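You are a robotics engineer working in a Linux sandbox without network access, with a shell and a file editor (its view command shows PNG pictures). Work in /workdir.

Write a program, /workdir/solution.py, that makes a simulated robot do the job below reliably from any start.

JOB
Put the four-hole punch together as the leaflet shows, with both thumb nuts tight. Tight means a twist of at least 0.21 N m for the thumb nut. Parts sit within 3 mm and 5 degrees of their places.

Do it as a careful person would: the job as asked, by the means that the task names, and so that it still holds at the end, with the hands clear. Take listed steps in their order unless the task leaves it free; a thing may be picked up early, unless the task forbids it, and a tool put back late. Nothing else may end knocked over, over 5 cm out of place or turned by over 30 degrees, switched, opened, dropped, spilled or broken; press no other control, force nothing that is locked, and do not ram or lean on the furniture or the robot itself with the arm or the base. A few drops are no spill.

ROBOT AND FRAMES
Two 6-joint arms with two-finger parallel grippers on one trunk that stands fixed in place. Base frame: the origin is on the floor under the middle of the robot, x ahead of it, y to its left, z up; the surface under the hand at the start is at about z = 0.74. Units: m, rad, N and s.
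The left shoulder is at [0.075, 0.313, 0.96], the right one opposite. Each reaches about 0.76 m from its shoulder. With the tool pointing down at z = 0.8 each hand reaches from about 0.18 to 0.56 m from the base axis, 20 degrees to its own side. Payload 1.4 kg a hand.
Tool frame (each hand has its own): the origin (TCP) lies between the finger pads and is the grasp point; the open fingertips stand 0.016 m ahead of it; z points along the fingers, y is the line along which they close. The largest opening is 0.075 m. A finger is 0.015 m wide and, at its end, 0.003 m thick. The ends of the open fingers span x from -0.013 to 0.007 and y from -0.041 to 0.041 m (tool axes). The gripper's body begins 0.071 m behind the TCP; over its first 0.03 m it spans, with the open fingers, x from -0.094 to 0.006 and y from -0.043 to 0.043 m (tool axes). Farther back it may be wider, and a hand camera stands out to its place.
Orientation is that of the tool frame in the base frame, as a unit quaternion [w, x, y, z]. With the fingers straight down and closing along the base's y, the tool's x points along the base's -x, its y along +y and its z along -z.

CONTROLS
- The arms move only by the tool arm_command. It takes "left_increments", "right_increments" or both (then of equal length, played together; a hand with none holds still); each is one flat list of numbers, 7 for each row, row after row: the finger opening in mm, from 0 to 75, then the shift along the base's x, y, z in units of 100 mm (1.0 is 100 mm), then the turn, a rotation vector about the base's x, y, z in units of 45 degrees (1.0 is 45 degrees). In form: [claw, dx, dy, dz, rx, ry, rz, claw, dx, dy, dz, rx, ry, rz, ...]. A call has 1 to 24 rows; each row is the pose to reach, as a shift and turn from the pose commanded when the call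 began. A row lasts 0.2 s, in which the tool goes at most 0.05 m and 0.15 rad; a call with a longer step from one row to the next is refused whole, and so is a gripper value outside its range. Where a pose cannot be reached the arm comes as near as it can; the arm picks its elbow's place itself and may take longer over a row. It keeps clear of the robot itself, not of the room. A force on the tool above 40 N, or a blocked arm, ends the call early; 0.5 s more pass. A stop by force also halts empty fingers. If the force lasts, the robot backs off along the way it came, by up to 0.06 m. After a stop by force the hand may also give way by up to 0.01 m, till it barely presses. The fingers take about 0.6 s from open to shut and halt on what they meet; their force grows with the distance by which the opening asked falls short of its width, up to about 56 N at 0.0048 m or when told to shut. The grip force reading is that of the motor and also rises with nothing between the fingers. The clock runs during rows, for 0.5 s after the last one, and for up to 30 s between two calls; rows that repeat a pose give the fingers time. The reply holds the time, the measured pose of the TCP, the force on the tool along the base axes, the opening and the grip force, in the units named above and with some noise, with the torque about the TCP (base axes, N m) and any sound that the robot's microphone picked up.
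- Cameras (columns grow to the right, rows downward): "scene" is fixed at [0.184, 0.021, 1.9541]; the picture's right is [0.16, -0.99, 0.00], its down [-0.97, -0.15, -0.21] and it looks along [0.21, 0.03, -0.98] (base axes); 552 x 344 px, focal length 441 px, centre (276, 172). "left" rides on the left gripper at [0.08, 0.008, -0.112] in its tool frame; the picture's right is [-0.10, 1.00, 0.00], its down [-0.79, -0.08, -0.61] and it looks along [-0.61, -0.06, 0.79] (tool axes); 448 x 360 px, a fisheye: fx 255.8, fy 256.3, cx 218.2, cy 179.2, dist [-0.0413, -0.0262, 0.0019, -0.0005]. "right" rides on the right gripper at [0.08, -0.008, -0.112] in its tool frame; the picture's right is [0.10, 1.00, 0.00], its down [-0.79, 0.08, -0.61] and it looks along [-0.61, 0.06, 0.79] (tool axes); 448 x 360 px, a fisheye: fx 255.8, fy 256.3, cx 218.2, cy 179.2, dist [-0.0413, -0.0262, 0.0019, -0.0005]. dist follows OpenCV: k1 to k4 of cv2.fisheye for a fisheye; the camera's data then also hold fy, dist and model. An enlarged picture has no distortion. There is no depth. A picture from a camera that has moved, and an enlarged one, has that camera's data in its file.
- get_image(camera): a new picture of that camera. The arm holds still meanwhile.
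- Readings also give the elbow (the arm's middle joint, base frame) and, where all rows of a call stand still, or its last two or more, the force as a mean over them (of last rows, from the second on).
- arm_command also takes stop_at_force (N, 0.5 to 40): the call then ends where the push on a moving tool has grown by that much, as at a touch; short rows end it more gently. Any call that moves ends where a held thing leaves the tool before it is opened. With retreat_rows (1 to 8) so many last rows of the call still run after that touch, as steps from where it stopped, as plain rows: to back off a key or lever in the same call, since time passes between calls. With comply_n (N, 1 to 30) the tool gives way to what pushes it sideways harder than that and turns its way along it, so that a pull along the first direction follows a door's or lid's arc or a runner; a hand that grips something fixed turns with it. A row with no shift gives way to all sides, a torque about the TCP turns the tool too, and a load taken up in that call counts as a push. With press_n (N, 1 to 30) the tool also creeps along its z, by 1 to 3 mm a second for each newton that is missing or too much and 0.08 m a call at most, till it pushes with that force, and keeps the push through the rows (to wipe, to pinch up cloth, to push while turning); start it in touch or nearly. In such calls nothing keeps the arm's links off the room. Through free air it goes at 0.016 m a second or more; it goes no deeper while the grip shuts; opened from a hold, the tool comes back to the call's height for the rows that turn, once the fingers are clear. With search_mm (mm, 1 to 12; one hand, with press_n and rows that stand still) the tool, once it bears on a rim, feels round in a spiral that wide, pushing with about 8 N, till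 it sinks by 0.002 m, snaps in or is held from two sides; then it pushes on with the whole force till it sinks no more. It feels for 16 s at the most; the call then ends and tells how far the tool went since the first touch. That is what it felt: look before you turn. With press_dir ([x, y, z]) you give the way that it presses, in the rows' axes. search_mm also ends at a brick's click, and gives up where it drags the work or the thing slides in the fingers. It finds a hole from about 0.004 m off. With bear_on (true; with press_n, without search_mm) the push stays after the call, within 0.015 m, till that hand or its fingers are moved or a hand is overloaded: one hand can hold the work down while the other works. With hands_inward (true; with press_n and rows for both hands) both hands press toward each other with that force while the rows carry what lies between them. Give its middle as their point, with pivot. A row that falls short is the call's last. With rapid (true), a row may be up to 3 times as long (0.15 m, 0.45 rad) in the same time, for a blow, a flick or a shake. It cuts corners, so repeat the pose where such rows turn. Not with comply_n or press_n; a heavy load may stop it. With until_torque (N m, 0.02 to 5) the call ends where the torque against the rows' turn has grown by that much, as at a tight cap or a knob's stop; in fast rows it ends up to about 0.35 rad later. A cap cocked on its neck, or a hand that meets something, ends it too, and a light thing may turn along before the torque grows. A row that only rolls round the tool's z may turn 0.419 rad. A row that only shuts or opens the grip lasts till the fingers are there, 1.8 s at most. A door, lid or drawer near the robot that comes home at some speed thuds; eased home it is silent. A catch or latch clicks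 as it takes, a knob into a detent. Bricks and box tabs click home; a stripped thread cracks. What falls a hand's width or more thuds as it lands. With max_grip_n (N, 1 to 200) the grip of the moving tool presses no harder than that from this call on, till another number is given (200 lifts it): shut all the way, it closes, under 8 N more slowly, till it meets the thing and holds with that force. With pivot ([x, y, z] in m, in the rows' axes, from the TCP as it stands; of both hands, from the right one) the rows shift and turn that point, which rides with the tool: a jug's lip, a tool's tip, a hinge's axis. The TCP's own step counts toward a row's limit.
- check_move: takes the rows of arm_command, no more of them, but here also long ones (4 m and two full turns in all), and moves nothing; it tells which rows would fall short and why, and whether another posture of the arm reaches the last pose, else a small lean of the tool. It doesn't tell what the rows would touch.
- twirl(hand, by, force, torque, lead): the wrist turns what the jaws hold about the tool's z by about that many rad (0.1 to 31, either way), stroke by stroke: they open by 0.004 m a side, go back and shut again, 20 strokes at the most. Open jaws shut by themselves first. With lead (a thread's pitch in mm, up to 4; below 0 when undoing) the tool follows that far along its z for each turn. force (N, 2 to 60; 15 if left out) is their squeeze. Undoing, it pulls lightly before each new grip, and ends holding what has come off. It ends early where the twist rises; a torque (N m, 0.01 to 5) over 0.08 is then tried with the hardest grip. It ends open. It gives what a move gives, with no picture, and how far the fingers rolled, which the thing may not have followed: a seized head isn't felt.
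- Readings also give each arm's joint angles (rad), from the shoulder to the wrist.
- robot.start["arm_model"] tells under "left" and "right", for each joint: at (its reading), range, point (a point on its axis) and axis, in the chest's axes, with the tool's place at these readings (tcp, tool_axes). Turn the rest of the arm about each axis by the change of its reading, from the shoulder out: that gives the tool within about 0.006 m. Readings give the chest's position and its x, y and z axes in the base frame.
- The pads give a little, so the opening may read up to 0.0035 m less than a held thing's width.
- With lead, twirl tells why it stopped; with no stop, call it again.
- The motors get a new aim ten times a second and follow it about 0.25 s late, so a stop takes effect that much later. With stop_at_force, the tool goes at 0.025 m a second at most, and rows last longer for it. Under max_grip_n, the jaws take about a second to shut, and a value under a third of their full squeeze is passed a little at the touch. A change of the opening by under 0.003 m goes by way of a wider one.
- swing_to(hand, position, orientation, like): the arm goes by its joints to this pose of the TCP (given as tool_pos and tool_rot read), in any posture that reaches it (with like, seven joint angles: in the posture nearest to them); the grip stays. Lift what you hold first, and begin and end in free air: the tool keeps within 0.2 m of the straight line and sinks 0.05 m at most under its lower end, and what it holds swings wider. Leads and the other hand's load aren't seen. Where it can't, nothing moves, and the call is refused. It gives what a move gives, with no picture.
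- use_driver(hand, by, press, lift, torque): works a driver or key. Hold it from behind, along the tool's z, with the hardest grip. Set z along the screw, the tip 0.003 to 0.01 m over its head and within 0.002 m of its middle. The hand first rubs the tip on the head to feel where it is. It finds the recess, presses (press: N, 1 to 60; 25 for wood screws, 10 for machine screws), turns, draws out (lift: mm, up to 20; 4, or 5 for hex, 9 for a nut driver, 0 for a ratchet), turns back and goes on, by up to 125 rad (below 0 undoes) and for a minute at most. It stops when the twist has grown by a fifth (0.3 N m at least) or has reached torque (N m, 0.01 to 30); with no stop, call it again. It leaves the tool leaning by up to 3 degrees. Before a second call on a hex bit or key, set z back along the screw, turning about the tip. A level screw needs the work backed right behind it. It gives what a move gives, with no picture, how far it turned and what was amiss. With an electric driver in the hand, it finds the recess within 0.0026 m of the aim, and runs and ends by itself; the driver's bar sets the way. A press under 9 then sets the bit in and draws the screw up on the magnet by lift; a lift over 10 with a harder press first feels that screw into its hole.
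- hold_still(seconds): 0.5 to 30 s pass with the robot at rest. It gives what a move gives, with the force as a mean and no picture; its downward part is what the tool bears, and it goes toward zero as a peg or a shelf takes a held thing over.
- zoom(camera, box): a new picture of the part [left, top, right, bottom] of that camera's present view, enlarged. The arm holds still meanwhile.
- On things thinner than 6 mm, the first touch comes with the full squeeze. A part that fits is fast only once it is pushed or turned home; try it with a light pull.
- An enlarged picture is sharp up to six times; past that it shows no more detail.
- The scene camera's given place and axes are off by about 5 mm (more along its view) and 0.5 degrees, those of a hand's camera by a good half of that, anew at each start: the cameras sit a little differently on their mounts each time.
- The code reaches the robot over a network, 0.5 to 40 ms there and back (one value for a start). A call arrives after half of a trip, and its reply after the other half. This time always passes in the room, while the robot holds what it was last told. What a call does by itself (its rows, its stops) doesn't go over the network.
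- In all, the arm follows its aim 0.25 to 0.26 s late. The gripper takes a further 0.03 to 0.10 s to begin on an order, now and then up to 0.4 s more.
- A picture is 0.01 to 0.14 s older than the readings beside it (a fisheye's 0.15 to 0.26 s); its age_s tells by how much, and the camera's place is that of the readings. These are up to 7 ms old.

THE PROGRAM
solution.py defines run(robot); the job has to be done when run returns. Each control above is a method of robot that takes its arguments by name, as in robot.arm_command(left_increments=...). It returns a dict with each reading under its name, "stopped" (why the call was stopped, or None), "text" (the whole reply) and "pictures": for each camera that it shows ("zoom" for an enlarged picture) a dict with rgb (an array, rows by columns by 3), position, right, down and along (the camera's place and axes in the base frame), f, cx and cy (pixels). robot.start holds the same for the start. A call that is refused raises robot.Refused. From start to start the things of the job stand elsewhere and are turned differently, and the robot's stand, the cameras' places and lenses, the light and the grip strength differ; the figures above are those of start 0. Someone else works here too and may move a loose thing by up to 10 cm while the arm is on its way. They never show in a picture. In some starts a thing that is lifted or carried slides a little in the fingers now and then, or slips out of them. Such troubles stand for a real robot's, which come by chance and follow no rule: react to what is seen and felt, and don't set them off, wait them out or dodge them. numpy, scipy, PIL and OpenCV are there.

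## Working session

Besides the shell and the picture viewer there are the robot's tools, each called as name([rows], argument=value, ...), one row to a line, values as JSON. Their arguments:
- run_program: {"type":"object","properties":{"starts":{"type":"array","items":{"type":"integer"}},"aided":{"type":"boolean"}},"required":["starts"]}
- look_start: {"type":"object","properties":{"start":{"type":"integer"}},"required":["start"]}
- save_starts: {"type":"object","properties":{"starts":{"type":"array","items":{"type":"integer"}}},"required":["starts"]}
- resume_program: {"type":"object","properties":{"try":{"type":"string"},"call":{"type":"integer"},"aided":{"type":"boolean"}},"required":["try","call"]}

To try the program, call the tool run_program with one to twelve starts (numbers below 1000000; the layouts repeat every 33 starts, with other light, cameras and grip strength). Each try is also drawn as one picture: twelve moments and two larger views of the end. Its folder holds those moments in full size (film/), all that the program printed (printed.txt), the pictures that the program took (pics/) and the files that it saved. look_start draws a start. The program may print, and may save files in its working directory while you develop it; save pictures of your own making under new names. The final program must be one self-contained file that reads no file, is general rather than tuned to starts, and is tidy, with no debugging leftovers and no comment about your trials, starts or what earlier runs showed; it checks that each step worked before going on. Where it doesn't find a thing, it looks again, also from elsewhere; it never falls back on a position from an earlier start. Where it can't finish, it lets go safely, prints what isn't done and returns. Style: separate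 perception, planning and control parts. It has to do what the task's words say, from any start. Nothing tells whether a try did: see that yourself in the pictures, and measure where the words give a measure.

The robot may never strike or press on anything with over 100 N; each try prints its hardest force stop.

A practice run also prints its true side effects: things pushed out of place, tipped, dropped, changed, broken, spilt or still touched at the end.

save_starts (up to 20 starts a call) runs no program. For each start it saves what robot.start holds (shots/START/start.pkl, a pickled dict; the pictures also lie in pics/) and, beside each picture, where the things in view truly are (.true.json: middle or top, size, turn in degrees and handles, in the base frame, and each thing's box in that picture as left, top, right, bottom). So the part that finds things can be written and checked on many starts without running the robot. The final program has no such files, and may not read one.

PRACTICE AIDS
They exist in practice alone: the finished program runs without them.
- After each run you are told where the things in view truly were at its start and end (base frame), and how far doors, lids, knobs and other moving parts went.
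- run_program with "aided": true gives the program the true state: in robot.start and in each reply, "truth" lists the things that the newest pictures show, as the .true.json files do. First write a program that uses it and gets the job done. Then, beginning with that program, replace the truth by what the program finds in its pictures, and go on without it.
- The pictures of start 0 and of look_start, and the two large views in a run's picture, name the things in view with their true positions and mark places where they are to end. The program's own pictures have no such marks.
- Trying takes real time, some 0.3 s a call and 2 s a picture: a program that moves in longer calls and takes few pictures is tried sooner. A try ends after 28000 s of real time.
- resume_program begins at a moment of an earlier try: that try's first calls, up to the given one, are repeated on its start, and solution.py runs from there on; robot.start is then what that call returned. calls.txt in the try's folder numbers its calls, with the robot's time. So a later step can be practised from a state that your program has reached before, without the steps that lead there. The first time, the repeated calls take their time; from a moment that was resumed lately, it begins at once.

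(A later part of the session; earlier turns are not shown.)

```bash
cd /workdir && cat src/i_handling.py | head -420
```

```text
from h_scene import *  #DBG


# =============================================================================
# The job: taking a part up and fitting it
# =============================================================================

@dataclass(frozen=True)
class Step:
    """A step of the leaflet: where along the base its parts go, and how high their lower faces then lie.

    A part first meets its seat at the depth above that.  If it doesn't go over the studs, its seat is
    shallow, and it first touches a face beside it: so far along and across the punch, and so high.
    """

    kind: Kind
    spots: tuple
    level: float
    depth: float
    beside: tuple = ()

    def seat(self, base, spot):
        """A seat's pose, given the pose of the base."""
        return base @ shift([spot * MM, 0, self.level])


STEPS = (Step(DIE, HOLES, 11 * MM, 7 * MM, (13, 0, 7)),
         Step(BED, (0,), 18 * MM, 48 * MM),
         Step(COLLAR, STUDS, 28 * MM, 38 * MM),
         Step(GUIDE, (0,), 40 * MM, 26 * MM),
         Step(NUT, STUDS, 56 * MM, 10 * MM),
         Step(SPRING, HOLES, 53 * MM, 3 * MM, (11, 0, 3)),
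         Step(PIN, HOLES, 42 * MM, 11 * MM, (21, 0, 14)),
         Step(HANDLE, (0,), 85 * MM, 6 * MM, (0, 7, 6)))


class Missing(Setback):
    """A part isn't where it was thought to be."""


class Misfit(Setback):
    """The punch isn't where it was thought to be, or doesn't take a part."""


class Handling:
    """One arm's dealings with one part, from taking it up to letting it go."""

    def __init__(self, scene, arm, thing):
        self.scene, self.arm, self.thing, self.kind = scene, arm, thing, thing.kind
        self.others = scene.besides(thing)
        self.relief = Relief(self.others)
        self.held = None

    @property
    def carried(self):
        """The held part where it now is."""
        return Thing(self.kind, self.arm.tool @ self.held.place)

    @property
    def holding(self):
        return self.arm.grip == 0 and -6 * MM < self.arm.opening - self.kind.width < 1.5 * MM

    def opening_at(self, tool):
        return opening_for(self.arm.model, self.relief, tool, self.kind)

    def approach(self, tool):
        """Look at the part on the way down to a tool pose, and return that pose for where the part truly is."""
        arm, thing = self.arm, self.thing
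        width = 75 * MM if self.kind.small else 0.4
        arm.travel(raised(tool, 0.1), Relief(self.scene.things), grip=OPEN)
        shots = [arm.look(thing.middle, width)]
        hover = next(height for height in np.arange(HOVER, 0.11, 0.01) if height > 0.09 or Relief(
            self.scene.things).room(arm.model, raised(tool, height)[None], OPEN)[0] > 2 * MM)
        arm.glide(raised(tool, hover), 0.12)
        shots.append(arm.look(thing.middle, width))
        keep('pre', shots, kind=self.kind.name, place=thing.place)  #DBG
        place = (small_part_closely if self.kind.small else bar_closely)(views_of(shots), thing, self.others)
        show('pre', views_of(shots), [Thing(self.kind, thing.place if place is None else place)])  #DBG
        if place is None and self.scene.doubts(thing):
            return tool
        if place is None and not (self.kind.small and self.look_around(tool)):
            raise Missing(f"the {self.kind.name} has gone from its place", thing)
        if place is not None:
            motion, middle = place @ inverse(thing.place), thing.middle
            log(' delta', twist_between(thing.place, place) * 1e3, truth_near(Thing(self.kind, place)))  #DBG
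            thing.place = place
            if np.linalg.norm(turn_vector(motion)) < 0.2 and np.linalg.norm(thing.middle - middle) < 12 * MM:
                return motion @ tool
        raise Setback(f"the {self.kind.name} lies differently")

    def look_around(self, tool):
        """Look for a small part that may have got a little way from a tool pose; True if it is found."""
        arm, thing = self.arm, self.thing
        arm.pause(1.0)
        shots = [arm.look(thing.middle, 0.2)]
        arm.glide(raised(tool, 0.11))
        shots.append(arm.look(thing.middle, 0.24))
        keep('around', shots, kind=self.kind.name, place=thing.place, things=[(t.kind.name, t.place, t.seated) for t in self.others]); DBG['n'] += 1  #DBG
        for part in find_small_parts(shots, self.others, {self.kind: 1}, self.scene.chances()):
            log(' around', (part.middle - thing.middle) * 1e3, 'tilt %.0f' % np.degrees(part.tilt), truth_near(part))  #DBG
            self.scene.vacated.append(thing.middle)
            thing.place = part.place
            return True
        return False

    def take(self, tool):
        """Grip the part and lift it."""
        arm = self.arm
        opening = self.opening_at(tool)
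        tool = self.approach(tool)
        arm.glide(raised(tool, 25 * MM), settle=True, grip=opening)
        arm.land(tool, 0.05)
        arm.set_grip(0)
        log(' closed', arm.opening, arm.reading('gripper_force'), 'miss', twist_between(arm.tool, tool) * 1e3)  #DBG
        if not self.holding:
            raise Missing(f"the fingers missed the {self.kind.name}", self.thing)
        self.held = Thing(self.kind, inverse(arm.tool) @ self.thing.place)
        self.held.place[1, 3] -= self.held.bulk[1]
        arm.burden = self.kind.weight
        arm.rise(30 * MM)
        self.look_in_hand(first=True)

    def rake(self, stroke):
        """Draw the part along with the shut fingertips."""
        arm = self.arm
        tool = self.approach(stroke.tool)
        arm.set_grip(0)
        arm.glide(raised(tool, 20 * MM), settle=True)
        arm.land(tool)
        arm.land(shift(stroke.way) @ tool, 0.03)
        log(' raked', stroke.way * 1e3, twist_between(arm.goal, arm.tool) * 1e3, arm.reading('wrist_force'))  #DBG
        self.thing.place = shift(stroke.way - 6 * MM * unit(stroke.way)) @ self.thing.place
        arm.land(raised(shift(-6 * MM * unit(stroke.way)) @ arm.goal, 12 * MM))
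        arm.rise(HOVER)

    def look_in_hand(self, first=False):
        """See how the part sits in the fingers; a bar is seen too roughly to tell that it has moved a little."""
        if not self.holding:
            raise Setback(f"the {self.kind.name} has slipped from the fingers")
        width = 2.2 * max(self.kind.width, 0.6 * self.kind.shape.height) + 10 * MM if self.kind.small else 0.3
        shot = self.arm.look(self.carried.middle, width)
        keep('held', [shot], kind=self.kind.name, place=self.held.place)  #DBG
        fit = pose_in_hand(shot, self.held)
        log(' held', self.held.middle * 1e3, twist_between(self.held.place, fit.place) * 1e3, '%.2f' % fit.share, truth_near(Thing(self.kind, shot.tool @ fit.place)))  #DBG
        moved = np.linalg.norm(main_axis(Thing(self.kind, fit.place)) - main_axis(self.held), axis=1).max()
        if fit.share > 0.4 and (first or self.kind.small or moved > 4 * MM):
            self.held.place = fit.place

    def tool_for(self, station):
        cost, tool = setting_down(self.arm.model, self.relief, self.held, station)
        if np.isinf(cost):
            raise Setback(f"the {self.kind.name} can't be put down as it is held")
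        return tool

    def bring(self, tool):
        """Carry the part to a tool pose."""
        self.arm.travel(tool, self.relief, self.held, settle=not self.kind.small)
        if not self.kind.small:
            self.arm.balance()

    def let_go(self):
        self.thing.place, self.held = self.carried.place, None
        self.arm.release(self.opening_at(self.arm.goal))
        self.arm.rise(HOVER)

    def put_aside(self, station):
        """Set the part down on the table."""
        self.bring(raised(self.tool_for(station), 25 * MM))
        self.look_in_hand()
        tool = self.tool_for(station)
        self.arm.glide(raised(tool, 8 * MM), settle=self.kind is PIN)
        self.arm.land(raised(tool, -3 * MM), 0.025, 1.0)
        self.let_go()
        self.thing.place = min(station.place @ symmetries(self.kind),
                               key=lambda place: np.linalg.norm(twist_between(place, self.thing.place)))

    def give_up(self):
        """Put the part on the table if it is still held, and lift the empty hand."""
        arm = self.arm
        if self.held and self.holding:
            arm.rise(max(0, TABLE + 95 * MM - self.carried.corners[:, 2].min()), 0.04)
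            self.look_in_hand()
            station = Planner([arm.model], self.thing, self.others, self.scene.bare).way_out(arm.model, self.held)
            if station is None:
                raise Unfinished(f"there is no room to put the {self.kind.name} down")
            self.put_aside(station)
            return
        if self.held:
            log(' lost at', self.carried.middle * 1e3, 'from', self.thing.middle * 1e3, 'opening', arm.opening)  #DBG
            self.thing.place, self.held = resting(self.carried, self.others), None
        arm.release(min(OPEN, max(arm.grip, self.kind.width + 8 * MM)))
        arm.rise(max(0, TABLE + 0.13 - arm.goal[2, 3]))


class Checking:
    """One arm looks at the punch, and at a part that belongs on one of its seats."""

    def __init__(self, scene, arm, thing, step, spot):
        self.scene, self.arm, self.thing, self.step, self.spot = scene, arm, thing, step, spot
        self.kind = step.kind
        self.punch = as_one([part for part in scene.punch if part is not thing])

    @property
    def seat(self):
        return self.step.seat(self.punch.place, self.spot)

    def look_at_punch(self, point, width, reach, hiding=(), with_parts=()):
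        """See where the punch lies from here; return the shot, or None if the punch isn't seen."""
        shot = self.arm.look(point, width)
        spread = [0.005, 0.005, 1.5 * reach, reach, reach, 0.003]
        keep('ref', [shot], kind=self.kind.name, place=self.punch.place, hiding=[(t.kind.name, t.place) for t in hiding], punch=[(t.kind.name, t.place) for t in self.scene.punch if t is not self.thing])  #DBG
        fit = locate(shot.views(), as_one([self.punch, *with_parts]).shape, self.punch.place, spread, reach, hiding)
        show('ref', shot.views(), [Thing(self.punch.kind, fit.place)] + list(hiding), '%.2f' % fit.share)  #DBG
        log(' ref %.2f %.0f' % (fit.share, fit.length * 1e3), twist_between(self.seat, self.step.seat(fit.place, self.spot)) * 1e3, 'sd', np.sqrt(np.diag(np.linalg.inv(fit.information + np.diag(1 / np.square(spread))))) * 1e3)  #DBG
        if fit.share < 0.45:
            return None
        self.punch.place = fit.place
        return shot

    def view_from_here(self):
        """The views of the seat, with their cameras placed in the punch's frame.

        A close view may show little of the punch but its long edges, so a small part helps to place it.
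        """
        part = Thing(self.kind, self.seat)
        if self.kind.small:
            shot = self.look_at_punch(part.middle, 0.14, 7 * MM, with_parts=[part])
        else:
            shot = self.look_at_punch(part.middle, 0.4, 7 * MM, hiding=[part])
        return [view.moved(inverse(self.punch.place)) for view in shot.views()] if shot else []

    def next_lookout(self, views):
        eyes = [carry(self.punch.place, view.eye) for view in views]
        return lookout(self.arm.model, Relief(self.scene.things), self.arm.goal, Thing(self.kind, self.seat),
                       self.seat[:3, 1], eyes)

    def part_in(self, views):
        """The part as the views show it in the punch's frame, whether it sits, and how well it is seen."""
        seated = Thing(self.kind, self.step.seat(pose(), self.spot))
        heights = np.arange(-28 * MM if self.kind is PIN else 0, self.step.depth + 3 * MM, 2 * MM)
        fit = on_or_off_seat(views, seated, [Thing(self.punch.kind, pose())], heights)
        part = Thing(self.kind, fit.place)
        dump('done%04d' % (DBG['n'] + 1), dict(views=[(v.rgb, v.focal, v.centre, v.camera, v.masked) for v in views], kind=self.kind.name, spot=self.spot, punch=[(t.kind.name, inverse(self.scene.base.place) @ t.place) for t in self.scene.punch if t is not self.thing], truth=DBG['robot'].truth)); n = show('done', views, [part], '%.2f' % fit.share)  #DBG
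        log(' done', self.kind.name, n, len(views), '%.2f' % fit.share, twist_between(seated.place, fit.place) * 1e3, sits_like(part, seated), truth_near(Thing(self.kind, self.punch.place @ fit.place)))  #DBG
        return part, sits_like(part, seated), fit.share

    def check(self, views):
        """Make sure that the part lies on its seat, by views from two sides, and from a third if in doubt."""
        part, sits, share = None, False, 0.0
        for _ in range(3):
            cost, tool = self.next_lookout(views)
            if np.isfinite(cost):
                self.arm.travel(tool, Relief(self.scene.things), grip=OPEN)
                views = views + self.view_from_here()
            if len(views) > 1:
                part, sits, share = self.part_in(views)
                if len(views) > 2 or (sits and share > 0.57):
                    break
        if not views:
            raise Misfit("the punch isn't seen")
        if share < 0.4:
            raise Missing(f"the {self.kind.name} isn't seen on its seat", self.thing)
        if sits:
            return
        self.thing.place = self.punch.place @ part.place
        raise Setback(f"the {self.kind.name} doesn't sit right")


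class Fitting(Checking):
    """Brings a held part onto its seat."""

    # For each try: by how much the aim lies farther from the camera, and the radius, push and drag of the rubbing.
    TRIES = ((0, 5 * MM, 3.0, 1.5), (2 * MM, 6 * MM, 3.5, 2.2), (-2 * MM, 4 * MM, 3.0, 0.8),
             (-3 * MM, 8 * MM, 3.5, 2.0), (3 * MM, 7 * MM, 4.5, 3.5))
    HANDLE_TRIES = tuple((farther * MM, 4 * MM, 3.0, 1.5) for farther in (0, 4, -4, 8, -8, 1.5, 12, -12))
    PLAY = 1.5 * MM
    SPRING_TOP = 37 * MM

    def __init__(self, handling, step, spot):
        super().__init__(handling.scene, handling.arm, handling.thing, step, spot)
        self.handling = handling
        self.on_studs = not step.beside

    @property
    def clear(self):
        """The height over the seat at which the part is clear of everything."""
        return self.SPRING_TOP + 6 * MM if self.kind is PIN else self.step.depth

    @property
    def inside(self):
        """The height over the seat below which the part has surely found its way in."""
        return self.step.depth - 8 * MM if self.on_studs else 0.6 * self.step.depth

    @property
    def sight_line(self):
        return unit(self.seat[:3, 3] - (self.arm.goal @ self.arm.model.mount)[:3, 3])

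    @property
    def away(self):
        """The level direction away from the camera; for a bar, along its length."""
        along = self.seat[:3, 0] * np.sign(self.seat[:3, 0] @ self.sight_line)
        return unit(self.sight_line * [1, 1, 0]) if self.kind.small else along

    def find_punch(self, point, width):
        """Look for the punch with the part in hand, more widely if need be."""
        for scale in (1, 2):
            if self.look_at_punch(point, scale * width, scale * 7 * MM, [self.handling.carried]):
                return
            self.arm.pause(1.0)
        raise Misfit("the punch isn't seen")

    def seated_pose(self, now):
        """The part's pose on its seat that takes the least turn from a present one."""
        if not self.kind.small:
            return min(self.seat @ symmetries(self.kind), key=lambda place: np.abs(twist_between(place, now)).sum())
        flipped = now[2, 2] < 0
        upright = rotation_onto(now[:3, 2], -UP if flipped else UP) @ now[:3, :3]
        return pose(upright, self.seat[:3, 3] + flipped * self.kind.shape.height * UP)

    def tool(self):
        """The tool pose that puts the part on its seat."""
        held = self.handling.held.place
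        return self.seated_pose(self.arm.goal @ held) @ inverse(held)

    def heights(self, part):
        """How far the part's two ends are above its seat, in the order of the studs."""
        ends = part.shape.middle + np.outer(STUDS, [not self.kind.small, 0, 0]) * MM
        ends = carry(inverse(self.seat) @ part.place, ends)
        return ends[ends[:, 0].argsort(), 2] - part.shape.middle[2]

    def gaps(self):
        """How far the held part's ends still are above its seat; a bar may have swung in the fingers."""
        if not (self.kind.small and self.handling.holding):
            self.handling.look_in_hand()
        log('  gap', self.heights(self.handling.carried) * 1e3, rel(self.arm, self.tool(), self.handling.held), self.arm.reading('wrist_force'))  #DBG
        return self.heights(self.handling.carried)

    def to_one_side(self, tool, along, across):
        """A tool pose shifted along and across the punch, to the side with more room; inward if both have it."""
        ways = np.outer([-1, 1] if self.spot > 0 else [1, -1], self.seat[:3, :2] @ [along, across])
        return roomiest(self.arm.model, self.handling.relief, shift(ways) @ tool, self.handling.held)

    def arrive(self):
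        """Bring the part over its seat; a bar, which would hide it, stops beside it first."""
        handling, seat = self.handling, self.seat
        hover = raised(handling.tool_for(Station(seat)), self.clear + 20 * MM)
        if self.kind.small:
            handling.bring(hover)
            return
        aside = self.to_one_side(hover, 0, 0.1)
        handling.bring(aside)
        self.find_punch(seat[:3, 3] + 0.1 * (aside - hover)[:3, 3], 0.3)
        self.arm.glide(raised(self.tool(), self.clear + 15 * MM), 0.12)

    def line_up(self):
        self.handling.look_in_hand()
        point = self.seat[:3, 3] + self.step.depth * UP
        if self.kind.small:
            self.find_punch(point, 0.16)
        elif self.kind is not BED:
            self.look_at_punch(point, 0.3, 2 * MM, [self.handling.carried])

    def sound(self):
        """Touch the face beside the seat with the part, and put the seat where that shows it to be.

        A single picture errs mostly along its line of sight, so the seat moves partly along that.
        """
        arm, (along, across, height) = self.arm, np.multiply(self.step.beside, MM)
        touch = self.to_one_side(raised(self.tool(), height), along, across)
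        above = max(self.clear, height) - height + 9 * MM
        arm.follow(np.concatenate([line(arm.goal, raised(touch, above)),
                                   line(raised(touch, above), raised(touch, 8 * MM))]), 0.08)
        for beyond in (6 * MM, 11 * MM, 15 * MM):
            arm.land(raised(touch, -beyond), 0.025)
            misses = self.gaps() - height
            if misses.mean() > 3.5 * MM - beyond:
                break
        else:
            raise Misfit(f"the {self.kind.name} finds nothing beside its seat")
        arm.glide(raised(touch, misses.mean() + above))
        ray = self.sight_line
        slide = (misses.mean() + self.PLAY) * ray[2] / (ray[2] ** 2 + 0.8) * ray[:2] * self.kind.small
        log('  sound', misses * 1e3, 'ray', ray * 100, 'slide', slide * 1e3)  #DBG
        lean = -np.diff(misses)[0] / np.ptp(STUDS) / MM * self.seat[:3, 1]
        motion = twisted(self.seat, np.r_[lean, slide, misses.mean()]) @ inverse(self.seat)
        self.punch.place = motion @ self.punch.place

    def below(self, height):
        """The tool pose straight under or over the present one that has the part so high over its seat."""
        tool, held = self.tool(), self.handling.held
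        drift = self.handling.carried.middle - carry(tool @ held.place, held.shape.middle)
        return shift(np.r_[0.8 * drift[:2], height]) @ tool

    def sink(self):
        """Follow the part down for as long as it goes, and return the heights of its ends.

        Where it catches on the way down its studs, it is in turn rubbed lightly and wiggled ever more widely.
        """
        gaps, stalls, stuck = self.gaps(), 0, 0
        stride = 16 * MM if self.kind.small else 9 * MM
        lowest = -9 * MM if self.kind is PIN else -3 * MM
        while lowest + 5 * MM < (top := gaps.max()) < self.step.depth - 3 * MM:
            if stuck % 2:
                self.arm.feel(self.below(gaps.mean()), self.handling.carried.middle, 3 * MM, 1.0, 2.0,
                              0 if self.kind.small else 0.015, rows=23)
            goal = self.below(max(top - stride, lowest))
            if self.on_studs:
                self.arm.wiggle(goal, (2 + 0.8 * stuck) * MM, 0.5, 23 if stuck else 0)
            else:
                self.arm.land(goal, 0.03, 0.5)
            gaps = self.gaps()
            stuck = stuck + 1 if top - gaps.max() < 3 * MM else 0
            stalls += stuck > 0
            if stuck and not (self.on_studs and 5 * MM < gaps.max() < self.inside and stalls < 8 and stuck < 5):
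                break
        return gaps

    def find_way_in(self, farther, radius, press, drag):
        """Lower the part, and rub it about if it doesn't drop in at once; True once it is in its seat."""
        arm, depth = self.arm, self.step.depth
```

```bash
cd /workdir && sed -n 420,460p src/i_handling.py; cat src/g_arm.py
```

```text
        arm, depth = self.arm, self.step.depth
        home = shift(farther * self.away) @ self.tool()
        arm.glide(raised(home, self.clear + 6 * MM), settle=True)
        log('  settled', rel(arm, self.tool(), self.handling.held))  #DBG
        if self.kind is PIN:
            radius *= 0.6
            arm.land(raised(home, self.SPRING_TOP - 7 * MM), 0.02)
            if self.gaps().max() > self.SPRING_TOP - 3.5 * MM:
                return False
        arm.land(raised(home, depth - 7 * MM), 0.025, 0.5)
        gaps = self.sink()
        if (top := gaps.max()) > self.inside:
            touch = raised(home, np.clip(top, depth - 6 * MM, depth + 6 * MM) if self.on_studs else depth)
            arm.feel(touch, self.handling.carried.middle, radius, press, drag, 0 if self.kind.small else 0.03)
            arm.land(self.below(min(top, depth + 6 * MM) - 7 * MM), 0.02, 0.5)
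            gaps = self.sink()
        if self.kind is PIN and gaps.mean() < -5.5 * MM:
            raise Misfit("the pin finds no spring to rest on")
        return gaps.mean() < (6.5 * MM if self.on_studs else self.inside)

    def fit(self):
        self.arrive()
        for way in self.HANDLE_TRIES if self.kind is HANDLE else self.TRIES:
            self.line_up()
            if not self.on_studs:
                self.sound()
            if self.find_way_in(*way):
                self.handling.let_go()
                return
            self.arm.glide(self.below(self.clear + 20 * MM))
        self.arm.model.failures.append(self.tool())
        raise Misfit(f"the {self.kind.name} doesn't go into its seat")
from f_plan import *  #DBG


# =============================================================================
# Control: one arm
# =============================================================================

class Setback(Exception):
    """Something went wrong that another try may put right."""


class Stopped(Setback):
    """The robot ended a move early."""


def picture_pose(picture):
    """The pose of a picture's camera as the robot gives it."""
    left, _, right = np.linalg.svd(np.array([picture["right"], picture["down"], picture["along"]], float).T)
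    return pose(left @ right, picture["position"])


class Arm:
    """Moves one arm by true poses, and takes pictures with its camera."""

    ROW_SHIFT, ROW_TURN, ROWS = 45 * MM, 0.13, 24
    DITHER = np.array([0.6, 0.7, -0.8, 1.0, 0.8, 0.8])
    FULL_GRIP = 200
    SLACK = np.array([0.0055, 0.0065, 0.0065, 0.008, 0.008, 0.006])
    STIFFNESS = np.array([80.0, 80.0, 80.0, 10.0, 10.0, 10.0])

    def __init__(self, robot, side):
        self.robot, self.side = robot, side
        self.reply = robot.start
        self.lens = robot.start["pictures"][side]
        self.kinematics = Kinematics(robot.start["arm_model"][side], robot.start["chest position"])
        self.given_mount = inverse(self.read) @ picture_pose(self.lens)
        self.model = ArmModel(self.kinematics, self.given_mount)
        self.outward = np.sign(self.kinematics.shoulder[1])
        self.rest = pose(tool_rotation(1.45 * self.outward, 0), [0.1, 0.6 * self.outward, 1.0])
        self.aim, self.goal, self.grip = self.read, self.tool, OPEN
        self.burden, self.trim, self.adrift = 0.0, np.zeros(6), False

    def reading(self, name):
        return self.reply[f"{self.side}_{name}"]

    @property
    def read(self):
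        rotation = Rotation.from_quat(self.reading("tool_rot"), scalar_first=True)
        return pose(rotation.as_matrix(), self.reading("tool_pos"))

    @property
    def tool(self):
        return self.model.true(self.read)

    @property
    def opening(self):
        return self.reading("gripper_width")

    # -- moving ---------------------------------------------------------------

    def aims(self, tools, push=np.zeros(3), extra=0.0):
        """What to command so that the soft joints stand at true tool poses and exert a push.

        The extra is added to the joints' angles.
        """
        postures = self.model.posture(tools)
        torques = self.kinematics.jacobian(postures)[..., 3:] @ (push + self.burden * UP)[..., None]
        postures = postures + torques[..., 0] / self.STIFFNESS + self.trim + extra
        return self.kinematics.forward(self.kinematics.allowed(postures))

    def call(self, control, **arguments):
        try:
            self.reply = control(**arguments)
        except self.robot.Refused as refusal:
            raise Setback(f"the {self.side} arm's move was refused: {refusal}") from refusal
        if self.reply["stopped"] or "out of reach" in self.reply["text"]:
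            self.aim, self.goal, self.adrift = self.read, self.tool, True
            raise Stopped(f"the {self.side} arm was stopped: {self.reply['stopped'] or 'a pose is out of reach'}")

    def play(self, aims, goal, grip=None, **options):
        """Run rows through aims that lead to a true pose."""
        self.grip = self.grip if grip is None else grip
        for first in range(0, len(aims), self.ROWS):
            chunk = np.asarray(aims[first:first + self.ROWS])
            twists = twist_between(self.aim, chunk)
            rows = np.c_[np.full(len(chunk), self.grip / MM), twists[:, 3:] * 10, twists[:, :3] * 4 / np.pi]
            self.call(self.robot.arm_command, **{f"{self.side}_increments": rows.ravel().tolist()}, **options)
            self.aim = chunk[-1]
        self.goal = goal

    def swing(self, goal):
        """Go by the joints to a true pose; this also tells the robot afresh where the aim is."""
        aim = self.aims(goal)
        quaternion = Rotation.from_matrix(aim[:3, :3]).as_quat(scalar_first=True)
        self.call(self.robot.swing_to, hand=self.side, position=aim[:3, 3].tolist(), orientation=quaternion.tolist(),
                  like=self.kinematics.readings(self.kinematics.backward(aim)).tolist())
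        self.aim, self.goal, self.adrift = aim, goal, False

    def paced(self, path, speeds):
        """Rows along a dense path of aims that start and end gently."""
        path = np.concatenate([self.aim[None], path])
        twists = twist_between(path[:-1], path[1:])
        cost = np.maximum(np.linalg.norm(twists[:, 3:], axis=1) / np.minimum(self.ROW_SHIFT, 0.2 * speeds),
                          np.linalg.norm(twists[:, :3], axis=1) / self.ROW_TURN)
        way = np.r_[0, np.cumsum(cost + 1e-9)]
        pace = np.ones(int(np.ceil(way[-1])) + 1)
        pace[[0, -1]] = 0.5
        marks = np.cumsum(pace) / pace.sum() * way[-1]
        index = np.clip(np.searchsorted(way, marks) - 1, 0, len(twists) - 1)
        part = (marks - way[index]) / (way[index + 1] - way[index])
        return twisted(path[index], twists[index] * part[:, None])

    def follow(self, path, speed=0.15, grip=None, settle=False, press=0.0, **options):
        """Move along a dense path of true poses, pressing down with a force, and come to rest.

        To settle, every joint is rocked ever less about its aim, so that friction leaves it there.
        """
        outstretched = self.model.outstretched(path)
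        rows = self.paced(self.aims(path, -press * UP), np.where(outstretched, min(speed, 0.09), speed))
        rocking = 0.015 * np.repeat((-1.0) ** np.arange(8) * np.linspace(1, 0.25, 8), 2) if settle else [0.0]
        rocking = np.r_[rocking, np.zeros(5 if outstretched[-10:].any() else 1)]
        rest = self.aims(path[-1], -press * UP, np.outer(rocking, self.DITHER))
        self.play(np.concatenate([rows, rest]), path[-1], grip, **options)

    def glide(self, goal, speed=0.08, **options):
        """Move straight to a true pose."""
        self.follow(line(self.goal, goal), speed, **options)

    def rise(self, height, speed=0.08, **options):
        self.glide(raised(self.goal, height), speed, **options)

    def trace(self, tools, pushes=np.zeros(3), **options):
        """Go through true poses, one in each row, aiming ahead by what the joints' friction keeps back."""
        postures = self.kinematics.allowed(self.model.posture(np.concatenate([self.goal[None], tools])))
        lead = self.SLACK * np.clip(np.gradient(postures, axis=0)[1:] / 5e-4, -1, 1)
        aims = self.aims(tools, pushes, lead)
        self.play(np.concatenate([aims, aims[-1:]]), tools[-1], **options)

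    def land(self, goal, speed=0.04, press=0.0):
        """Move straight and closely to a true pose nearby, ending with a push."""
        twist = twist_between(self.goal, goal)
        rows = 2 + int(max(np.linalg.norm(twist[3:]) / (0.2 * speed), np.linalg.norm(twist[:3]) / 0.05))
        parts = np.arange(1, rows + 1)[:, None] / rows
        self.trace(twisted(self.goal, parts * twist), -press * parts ** 3 * UP)

    def travel(self, goal, relief, load=None, **options):
        """Go over everything on the table to a true pose; the load is a part at its pose in the tool frame."""
        points = [Gripper.finger_skin(OPEN), Gripper.body_skin(self.model.mount)]
        if load:
            points.append(carry(load.place, load.shape.skin))
        path = route(self.model, relief, self.goal, goal, np.vstack(points))
        self.follow(path, 0.17 if load else 0.22, **options)
        lag = self.kinematics.backward(self.aim) - self.kinematics.backward(self.read)
        if self.adrift or np.abs(lag).max() > 0.12:
            log('DESYNC', twist_between(self.aim, self.read) * 1e3, self.kinematics.backward(self.aim), self.kinematics.backward(self.read))  #DBG
            self.swing(goal)

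    def park(self, relief):
        if np.linalg.norm(self.goal[:3, 3] - self.rest[:3, 3]) > 0.08:
            self.travel(self.rest, relief)

    def pause(self, seconds=0.5):
        self.reply = self.robot.hold_still(seconds=seconds)

    def set_grip(self, grip, **options):
        self.play([self.aim], self.goal, grip, **options)

    def balance(self):
        """Make up for what a load still draws the settled joints off their aim."""
        miss = self.kinematics.allowed(self.model.posture(self.goal)) - self.kinematics.backward(self.read)
        log('balance', miss * 1e3, 'weight', self.burden + miss[1:4] * self.STIFFNESS[1:4] / self.kinematics.jacobian(self.model.posture(self.goal))[1:4, 5])  #DBG
        if strain(self.model, self.goal) < 8:
            self.trim = self.trim + miss.clip(-0.05, 0.05)

    def feel(self, touch, pivot, radius, press, drag, swing=0.0, rows=47):
        """Rub a held part on its seat in a widening spiral, so that it drops in.

        The tool pose of the first touch is given; the part also swings about the upright through the pivot.
        The push leans ahead by the drag that the rubbing is expected to meet.
        """
        row = np.arange(rows)
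        size = np.clip(np.minimum((row + 1) / (rows - 4), (rows - 2 - row) / 3), 0, 1)
        shifts = radius * size[:, None] * about(2, row * 2 * np.pi / 9)[..., 0]
        turns = shift(pivot) @ pose(about(2, swing * size * np.sin(row * 2 * np.pi / 5.6))) @ shift(-pivot)
        drags = drag * unit(np.gradient(shifts, axis=0)) * (size > 0)[:, None]
        self.trace(shift(shifts) @ turns @ touch, drags - press * UP)

    def wiggle(self, goal, size, press, rows=0):
        """Move slowly down to a true pose, to and fro in ever new directions, so that a sliding part doesn't catch."""
        twist = twist_between(self.goal, goal)
        rows = max(rows, 4 + int(np.linalg.norm(twist[3:]) / (1.3 * MM)))
        row = np.arange(1, rows + 1)
        sizes = size * np.sin(row * 2 * np.pi / 5) * (row < rows - 1)
        shifts = sizes[:, None] * about(2, 0.15 * row - goal[2, 3] / (6 * MM))[..., 0]
        parts = np.minimum(row * 1.3 * MM / np.linalg.norm(twist[3:]), 1)
        self.trace(shift(shifts) @ twisted(self.goal, parts[:, None] * twist), -press * UP)

    def release(self, opening):
        """Take all strain off the joints where they stand, and open the fingers."""
        self.burden, self.trim = 0.0, np.zeros(6)
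        self.glide(self.tool, 0.05)
        self.set_grip(opening, max_grip_n=self.FULL_GRIP)

    # -- looking --------------------------------------------------------------

    def zoom(self, box):
        return self.robot.zoom(camera=self.side, box=[float(edge) for edge in box])["pictures"]["zoom"]

    def shoot(self, boxes):
        pictures = [self.zoom(box) for box in boxes]
        read = picture_pose(pictures[-1]) @ inverse(self.given_mount)
        if np.abs(self.kinematics.backward(self.aim) - self.kinematics.backward(read) - self.trim).max() > 0.03: log('LAG', (self.kinematics.backward(self.aim) - self.kinematics.backward(read)) * 1e3, 'elbow %.2f' % self.kinematics.backward(self.aim)[2])  #DBG
        return Shot(self.model, self.kinematics.backward(read), self.opening, pictures)

    def box_around(self, point, width):
        """The square of the fisheye picture that takes in so wide a field around a point."""
        x, y, z = carry(inverse(self.tool @ self.model.mount), point)
        angle = min(np.arctan2(np.hypot(x, y), z), 1.2)
        bent = angle * np.polyval(np.r_[self.lens["dist"][::-1], 1], angle ** 2)
        middle = np.array([self.lens["cx"], self.lens["cy"]]) + self.lens["f"] * bent * unit(np.array([x, y]))
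        size = np.array(np.shape(self.lens["rgb"])[1::-1])
        half = np.clip(self.lens["f"] * np.arctan2(width / 2, np.linalg.norm([x, y, z])), 38, 140)
        middle = np.clip(middle, half, size - half)
        return np.r_[middle - half, middle + half]

    def look(self, point, width):
        return self.shoot([self.box_around(point, width)])

    def pose_at(self, bearing, radius, height, yaw, pitch):
        """A tool pose given from the shoulder, with angles counted toward the arm's own side."""
        x, y, _ = self.kinematics.shoulder + radius * about(2, self.outward * bearing)[:, 0]
        return pose(tool_rotation(self.outward * (bearing + yaw), pitch), [x, y, height])
```

```bash
cd /workdir && cat src/h_scene.py src/e_vclose.py
```

```text
from g_arm import *  #DBG


# =============================================================================
# The job: what lies where
# =============================================================================

class Unfinished(Exception):
    """The job can't be carried on."""


class Scene:
    """Keeps track of the things on the table by looking at them with the hands' cameras."""

    # Bearing, radius, height, yaw and pitch of the poses from which an arm surveys its half of the table.
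    VIEWPOINTS = ((0.9, 0.24, 0.9, -1.2, 0.2), (0.7, 0.24, 0.94, -0.6, 0.1), (0.5, 0.4, 0.94, -1.2, -0.1),
                  (0.5, 0.48, 0.9, -1.2, 0.3), (0.3, 0.52, 0.94, -0.6, 0.5), (0.3, 0.48, 0.94, 1.2, 0.5),
                  (0.3, 0.36, 0.94, 0.9, 0.1), (-0.2, 0.36, 0.9, 1.2, 0.2), (-0.2, 0.52, 0.94, 0.3, 0.5),
                  (-0.2, 0.44, 0.94, -1.2, 0.1), (-0.5, 0.48, 0.94, -0.9, 0.4), (-0.8, 0.32, 0.98, 0.9, -0.1))
    TILES = ((30, 30, 230, 230), (206, 30, 406, 230))
    MOST_SEARCHES = 3

    def __init__(self, arms):
        self.arms = arms
        self.things = [Thing(TRUNK, on_table(0, 0, 0))]
        self.bare = None
        self.vacated = []
        self.remarks = []
        self.rounds = dict.fromkeys(arms, 0)
        self.searches_in_vain = 0

    def all(self, *kinds):
        return [thing for thing in self.things if thing.kind in kinds]

    def besides(self, *things):
        return [thing for thing in self.things if thing not in things]

    @property
    def base(self):
        return self.all(BASE)[0]

    @property
    def punch(self):
        return [self.base] + [thing for thing in self.things if thing.seated]

    def doubts(self, thing):
        """How often a part has been missed at a thing's place."""
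        return sum(np.linalg.norm((point - thing.middle)[:2]) < 12 * MM for point in self.vacated)

    def chances(self):
        """How likely a part is at each place: on the table top and a little more, and less where one was missed."""
        chart = Chart(2 * MM)
        chances = np.float32(cv2.dilate(np.uint8(self.bare), chart.disc(10 * MM)))
        for point in self.vacated:
            chances *= 1 - 0.55 * cv2.circle(0 * chances, chart.pixels(point).astype(int).tolist(), 7, 1, -1)
        return chances * (chances > 0.05)

    def first_shots(self, arm):
        """Survey an arm's half of the table, and find its camera's mount and its wrist's offsets."""
        shots, mounted = [], False
        for viewpoint in self.VIEWPOINTS:
            arm.swing(arm.pose_at(*viewpoint))
            if not mounted:
                arm.set_grip(55 * MM)
                arm.pause()
                mounted = fit_mount(arm.look(arm.tool[:3, 3], 90 * MM))
                arm.set_grip(OPEN)
            arm.pause()
            shots.append(arm.shoot(self.TILES))
        arm.swing(arm.rest)
        arm.model.table = table_colour(views_of(shots))
        align_wrist(arm.model, shots)
        return shots

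    def survey(self):
        """Find everything, and the arms' errors with it."""
        for arm in self.arms:
            arm.swing(arm.rest)
        shots = [shot for arm in self.arms for shot in self.first_shots(arm)]
        models = [arm.model for arm in self.arms]
        self.things += find_coloured_bars(models, shots, self.things)
        if not self.all(BASE):
            raise Unfinished("the base isn't seen")
        self.bare = bare_table(shots)
        self.things += filter(None, [find_leaflet(shots, self.things)])
        self.things += filter(None, [find_bar(shots, GUIDE, self.things, self.bare, heights=[0])])
        calibrate(models, sight(shots, self.all(*BARS), 6 * MM))
        self.things += find_racks(shots, self.things)
        self.things += find_small_parts(shots, self.things, self.missing(), self.chances())
        for t in self.things: log('thing', t.kind.name, t.middle * 1e3, 'yaw %.0f tilt %.0f' % (np.degrees(yaw_of(t.place)), np.degrees(t.tilt)))  #DBG
        for a in self.arms: log('errors', a.model.errors * 1e3)  #DBG

    def clear_for(self, model):
        """Take the other arm out of the way of the one with this model, and return the latter."""
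        arm, other = self.arms if self.arms[0].model is model else self.arms[::-1]
        other.park(Relief(self.things))
        return arm

    def look_round(self, arm):
        """Survey an arm's half of the table again, each time from somewhat other poses."""
        shots, relief = [], Relief(self.things)
        self.rounds[arm] += 1
        change = np.outer([np.sin(2.2 * (self.rounds[arm] - 1)), 0], [0.12, 0, 0, 0.5, 0])
        self.clear_for(arm.model)
        arm.travel(arm.pose_at(*self.VIEWPOINTS[0]), relief, grip=OPEN)
        for viewpoint in self.VIEWPOINTS:
            tools = np.array([arm.pose_at(*varied) for varied in viewpoint + change])
            fine = (strain(arm.model, tools) < 4) & (relief.room(arm.model, tools, OPEN) >= 10 * MM)
            arm.swing(tools[0 if fine[0] else 1])
            arm.pause()
            shots.append(arm.shoot(self.TILES))
        return shots

    def missing(self):
        """How many of each kind of part are not accounted for."""
        counts = {kind: kind.count - len(self.all(kind)) for kind in BARS + SMALL_PARTS}
        return {kind: count for kind, count in counts.items() if count}

    def arms_nearest(self, thing):
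        return sorted(self.arms, key=lambda arm: -arm.outward * thing.middle[1])

    def search(self, kind, gone):
        """Forget the parts that have gone, and look for all that are missing until those of a kind turn up."""
        gone, shots = [thing for thing in gone if thing in self.things], []
        self.vacated += [thing.middle for thing in gone]
        kinds = {kind} | {thing.kind for thing in gone}
        if self.searches_in_vain >= self.MOST_SEARCHES:
            raise Unfinished(f"a {kind.name} isn't found")
        self.searches_in_vain += 1
        for arm in self.arms_nearest((gone or [self.base])[0]):
            shots += self.look_round(arm)
            self.things = self.besides(*gone)
            known = list(self.things)
            keep('search', shots, things=[(t.kind.name, t.place, t.seated) for t in self.things]); DBG['n'] += 1; before = list(self.things)  #DBG
            for bar in BARS:
                if bar in self.missing():
                    hints = [thing.place for thing in gone if thing.kind is bar]
                    self.things += filter(None, [find_bar(shots, bar, self.things, self.bare, hints=hints)])
            self.things += find_small_parts(shots, self.things, self.missing(), self.chances())
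            for t in self.besides(*before): log('found', t.kind.name, t.middle * 1e3, 'tilt %.0f' % np.degrees(t.tilt), truth_near(t))  #DBG
            if self.besides(*known):
                self.searches_in_vain = 0
            if not kinds & set(self.missing()):
                return

    def move_punch(self, place):
        motion = on_table(*place[:2, 3], yaw_of(place)) @ inverse(self.base.place)
        for thing in self.punch:
            thing.place = motion @ thing.place

    def find_punch(self):
        """Look where the punch stands now."""
        punch, shots = self.punch, []
        for arm in self.arms_nearest(self.base):
            shots += self.look_round(arm)
            keep('punch', shots, things=[(t.kind.name, t.place, t.seated) for t in self.things]); DBG['n'] += 1  #DBG
            place = find_punch(shots, punch, self.besides(*punch), self.bare)
            if place is not None:
                self.move_punch(place)
                return
from e_scene import *  #DBG


# =============================================================================
# Perception: close looks
# =============================================================================

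def with_new_axis(thing, fitted):
    """The pose of a small part moved onto a fitted one, without spinning it about its axis."""
    axis, fitted = thing.place[:3, 2], Thing(thing.kind, fitted)
    flipped = thing.kind.reversible and axis @ fitted.place[:3, 2] < 0
    rotation = rotation_onto(axis, (-1 if flipped else 1) * fitted.place[:3, 2])
    return shift(fitted.bulk) @ pose(rotation) @ shift(-thing.bulk) @ thing.place


def close_guesses(views, thing, others):
    """Guesses at a loose small part in close views: as it was thought to lie, and then in all ways."""
    inspection = Inspection(views, others, [thing.corners[:, 2].min() - MM])
    guess = inspection.with_axis(thing.kind, thing.place[:3, 2], thing.bulk)
    if guess:
        yield inspection.polish(guess, 0.15 if abs(thing.place[2, 2]) < 0.99 else 0.01)
    guesses = inspection.ranked(thing.bulk, [thing.kind], True)
    if guesses and guesses[0].plausible and np.linalg.norm(guesses[0].thing.bulk - thing.bulk) > 5 * MM:
        guesses = inspection.ranked(guesses[0].thing.bulk, [thing.kind], True)
    yield from guesses


def spring_near(view, spring, others):
    """Fit a spring by its wire near a pose; one that nearly lies or stands is taken to do so."""
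    axis, steps = spring.place[:3, 2], np.arange(-14, 15) * 0.5 * MM
    flat = unit(axis * [1, 1, 0]) if abs(axis[2]) < 0.2 else np.sign(axis[2]) * UP if abs(axis[2]) > 0.995 else axis
    place = shift(spring.bulk) @ pose(rotation_onto(axis, flat)) @ shift(-spring.bulk) @ spring.place
    lean = 0.05 if flat is axis else 0.01
    return locate_coil([view], place, [lean, lean, 0.1, 0.001, 0.001, 0.0003], grid(steps, steps, [0]), others)


def part_near(view, part, others):
    """Fit a small part in a view, near a pose."""
    if part.kind is SPRING:
        return spring_near(view, part, others)
    lean = 0.01 if abs(part.place[2, 2]) > 0.995 else 0.05
    return locate([view], part.shape, part.place, [lean, lean, 0.01, 0.003, 0.003, 0.001], 3 * MM, others)


def small_part_closely(views, thing, others):
    """The pose of a loose small part, as the last of some close views shows it; None if it isn't there."""
    for some in (views, views[-1:]):
        fits, spring = [], thing.kind is SPRING
        for guess in close_guesses(some, thing, others):
            if spring or guess.plausible:
                fit = part_near(views[-1], guess.thing, others)
                fits.append((fit.share + (0 if spring else 0.1 * guess.evidence / CLEAR_EVIDENCE[thing.kind]), fit))
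                log('  close', len(some), 't%.0f %.0f c%.2f e%.2f fit %.2f' % (np.degrees(guess.thing.tilt), guess.evidence, guess.colour, guess.edges, fit.share))  #DBG
                if fit.share > (0.8 if spring else 0.72) and (spring or guess.clear):
                    break
        _, fit = max(fits + [(0, part_near(views[-1], thing, others))] * spring, key=lambda pair: pair[0], default=(0, None))
        if fit and fit.share > 0.54:
            return with_new_axis(thing, fit.place)
    return None


def bar_closely(views, thing, others):
    """The pose of a loose bar, followed from view to view; None if it isn't there."""
    place, lean = thing.place, 0.01 if thing.tilt < 0.02 else 0.04
    for view, reach in zip(views, (10 * MM, 3 * MM)):
        fit = locate([view], thing.shape, place, [lean, lean, 0.03, reach, reach, 0.003], reach, others, 3 * reach)
        log(' bar %.2f %.0f' % (fit.share, fit.length * 1e3), twist_between(place, fit.place) * 1e3)  #DBG
        if fit.share < 0.55:
            return None
        place = fit.place
    return place


def spring_in_hand(views, held):
    """Fit a held spring; its turns mislead as to its distance, so it is only moved across the line of sight."""
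    ray = unit(held.bulk - views[0].eye)
    nearer = np.r_[np.cross(held.bulk - held.place[:3, 3], ray), ray] / (0.2 * MM)
    shifts = 0.5 * MM * grid(np.arange(-10, 11), np.arange(-2, 3)) @ [unit(np.cross([0, 1, 0], ray)), [0, 1, 0]]
    best = None
    for swing in (0, 0.15, -0.15, 0.3, -0.3, 0.45, -0.45):
        prior = np.diag(1 / np.square([0.005, 0.05 if swing else 0.006, 0.005, 0.003, 0.001, 0.003]))
        place = shift(held.bulk) @ pose(about(1, swing)) @ shift(-held.bulk) @ held.place
        fit = locate_coil(views, place, prior + np.outer(nearer, nearer), shifts)
        best = fit if best is None or fit.share > best.share + 0.08 else best
        if best.share > 0.75:
            break
    return best


def pose_in_hand(shot, held):
    """Fit a held part, expected at a pose in the tool frame; it may have slid and swung between the pads."""
    hand = Gripper.finger_pieces(shot.opening + 2 * MM) + Gripper.BODY.pieces[:1]
    views = [View(picture, shot.model.mount, hand=hand) for picture in shot.pictures]
    if held.kind is SPRING:
        fit = spring_in_hand(views, held); show('held', views, [Thing(held.kind, fit.place)], '%.2f' % fit.share); return fit  #DBG
        return spring_in_hand(views, held)
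    fit = locate(views, held.shape, held.place, [0.01, 0.05, 0.02, 0.003, 0.001, 0.003], 4 * MM, level=False)
    if fit.share < 0.75:
        slides = np.arange(-6, 7) * 2 * MM
        swings = np.arange(-6, 7) * (0.09 if held.kind.small else 0.025)
        twists = grid([0], swings, [0], slides, [0], slides)
        centred = shift(held.bulk) @ pose(turn(twists[:, :3]), twists[:, 3:]) @ shift(-held.bulk) @ held.place
        scores = edge_scores(views, held.shape, held.place, twist_between(held.place, centred), 2 * MM)
        scores *= 1 - 0.1 * np.square(twists / np.abs(twists).max(0).clip(MM)).sum(1)
        fits = [refine(views, held.shape, place, [0.01, 0.15, 0.02, 0.004, 0.001, 0.004], 2 * MM)
                for place in centred[np.argsort(-scores)[:8]]]
        best = max(fits, key=lambda other: other.share)
        log(' in hand wide %.2f -> %.2f' % (fit.share, best.share), twist_between(held.place, best.place) * 1e3)  #DBG
        fit = best if best.share > fit.share + 0.1 else fit
    show('held', views, [Thing(held.kind, fit.place)], '%.2f' % fit.share)  #DBG
    return fit


def main_axis(thing):
    """The two ends of a bar, or of a small part's axis."""
    half = [0, 0, thing.shape.height / 2] if thing.kind.small else [STUDS[1] * MM, 0, 0]
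    return carry(thing.place, thing.shape.middle + np.outer([-1, 1], half))


def locate_punch(views, shape, place, reach, hiding):
    """Fit the punch near a pose; its long edges also fit where it has slid lengthwise, so that is tried too."""
    spread = [0.005, 0.005, 1.5 * reach, reach, reach, 0.003]
    fit = locate(views, shape, place, spread, reach, hiding)
    slides = np.outer(np.arange(-20, 21) * 1.5 * MM, np.r_[0, 0, 0, fit.place[:3, 0]])
    best = slides[edge_scores(views, shape, fit.place, slides, 1.5 * MM, hiding).argmax()]
    if np.linalg.norm(best) > 2 * MM:
        other = locate(views, shape, twisted(fit.place, best), spread, 3 * MM, hiding)
        log(' slid %.2f -> %.2f' % (fit.share, other.share), best[3:] * 1e3)  #DBG
        fit = other if other.share > fit.share + 0.04 else fit
    return fit


def colour_match(views, part):
    """How well the colours where the thick piece of a small part would be agree with it, from -1 to 1."""
    seen = np.concatenate([view.materials[view.silhouette(part.pieces[-1:]) & ~view.masked] for view in views])
    return LOOKS[part.kind][-1][seen].sum() / max(1, len(seen))


def sits_like(part, seated):
    """Whether a part lies as it does on its seat, as nearly as pictures can tell."""
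    misses = main_axis(part) - main_axis(seated)
    lean = angle_between(part.place[:3, 2], seated.place[:3, 2])
    return np.abs(misses[:, 2]).max() < 2.7 * MM and np.linalg.norm(misses.mean(0)[:2]) < 3 * MM and lean < 0.12


def on_or_off_seat(views, seated, others, heights):
    """Fit a part that should lie on its seat, but may lean, or stand beside it or at one of some heights over it."""
    shape, seat = seated.shape, seated.place
    spread = [0.1, 0.1, 0.02] + [0.004] * 3
    if seated.kind is SPRING:
        steps = np.arange(-4, 5) * 0.5 * MM
        fit = locate_coil(views, seat, [0.03, 0.03, 0.1] + [0.002] * 3, grid(steps, steps, [0]), others)
        if fit.share > 0.62 and sits_like(Thing(SPRING, fit.place), seated):
            return fit
    fit = refine(views, shape, seat, spread, 2 * MM, others)
    if fit.share > 0.72 and sits_like(Thing(seated.kind, fit.place), seated):
        return fit
    if seated.kind.small:
        leans = [np.zeros(3)] + [tilt * about(2, yaw)[:, 0] for tilt in (0.2, 0.45) for yaw in np.arange(8) * np.pi / 4]
        shifts = grid([0], [0], [0], *[np.arange(-5, 6) * 2 * MM] * 2, heights)
        trials = [(seat @ pose(turn(lean)), shifts) for lean in leans]
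    else:
        first, second, across = grid(heights, heights, np.arange(-3, 4) * 2 * MM).T
        twists = np.outer((first - second) / np.ptp(STUDS) / MM, np.eye(6)[1])
        twists[:, 4], twists[:, 5] = across, (first + second) / 2
        trials = [(seat @ pose(about(0, roll)), twists) for roll in (0, -0.15, 0.15)]
    starts = []
    for place, twists in trials:
        scores = edge_scores(views, shape, place, twists, 2 * MM, others)
        starts += [(scores[index], twisted(place, twists[index])) for index in np.argsort(-scores)[:2]]
    starts.sort(key=lambda start: -start[0])

    def merit(some):
        return some.share + (0.3 * colour_match(views, Thing(seated.kind, some.place)) if seated.kind.small else 0)

    other = max((refine(views, shape, place, spread, 2 * MM, others) for _, place in starts[:8]), key=merit)
    log(' seat wide %.2f -> %.2f' % (fit.share, other.share), twist_between(seat, fit.place) * 1e3, twist_between(seat, other.place) * 1e3)  #DBG
    return other if merit(other) > merit(fit) + 0.06 else fit
```

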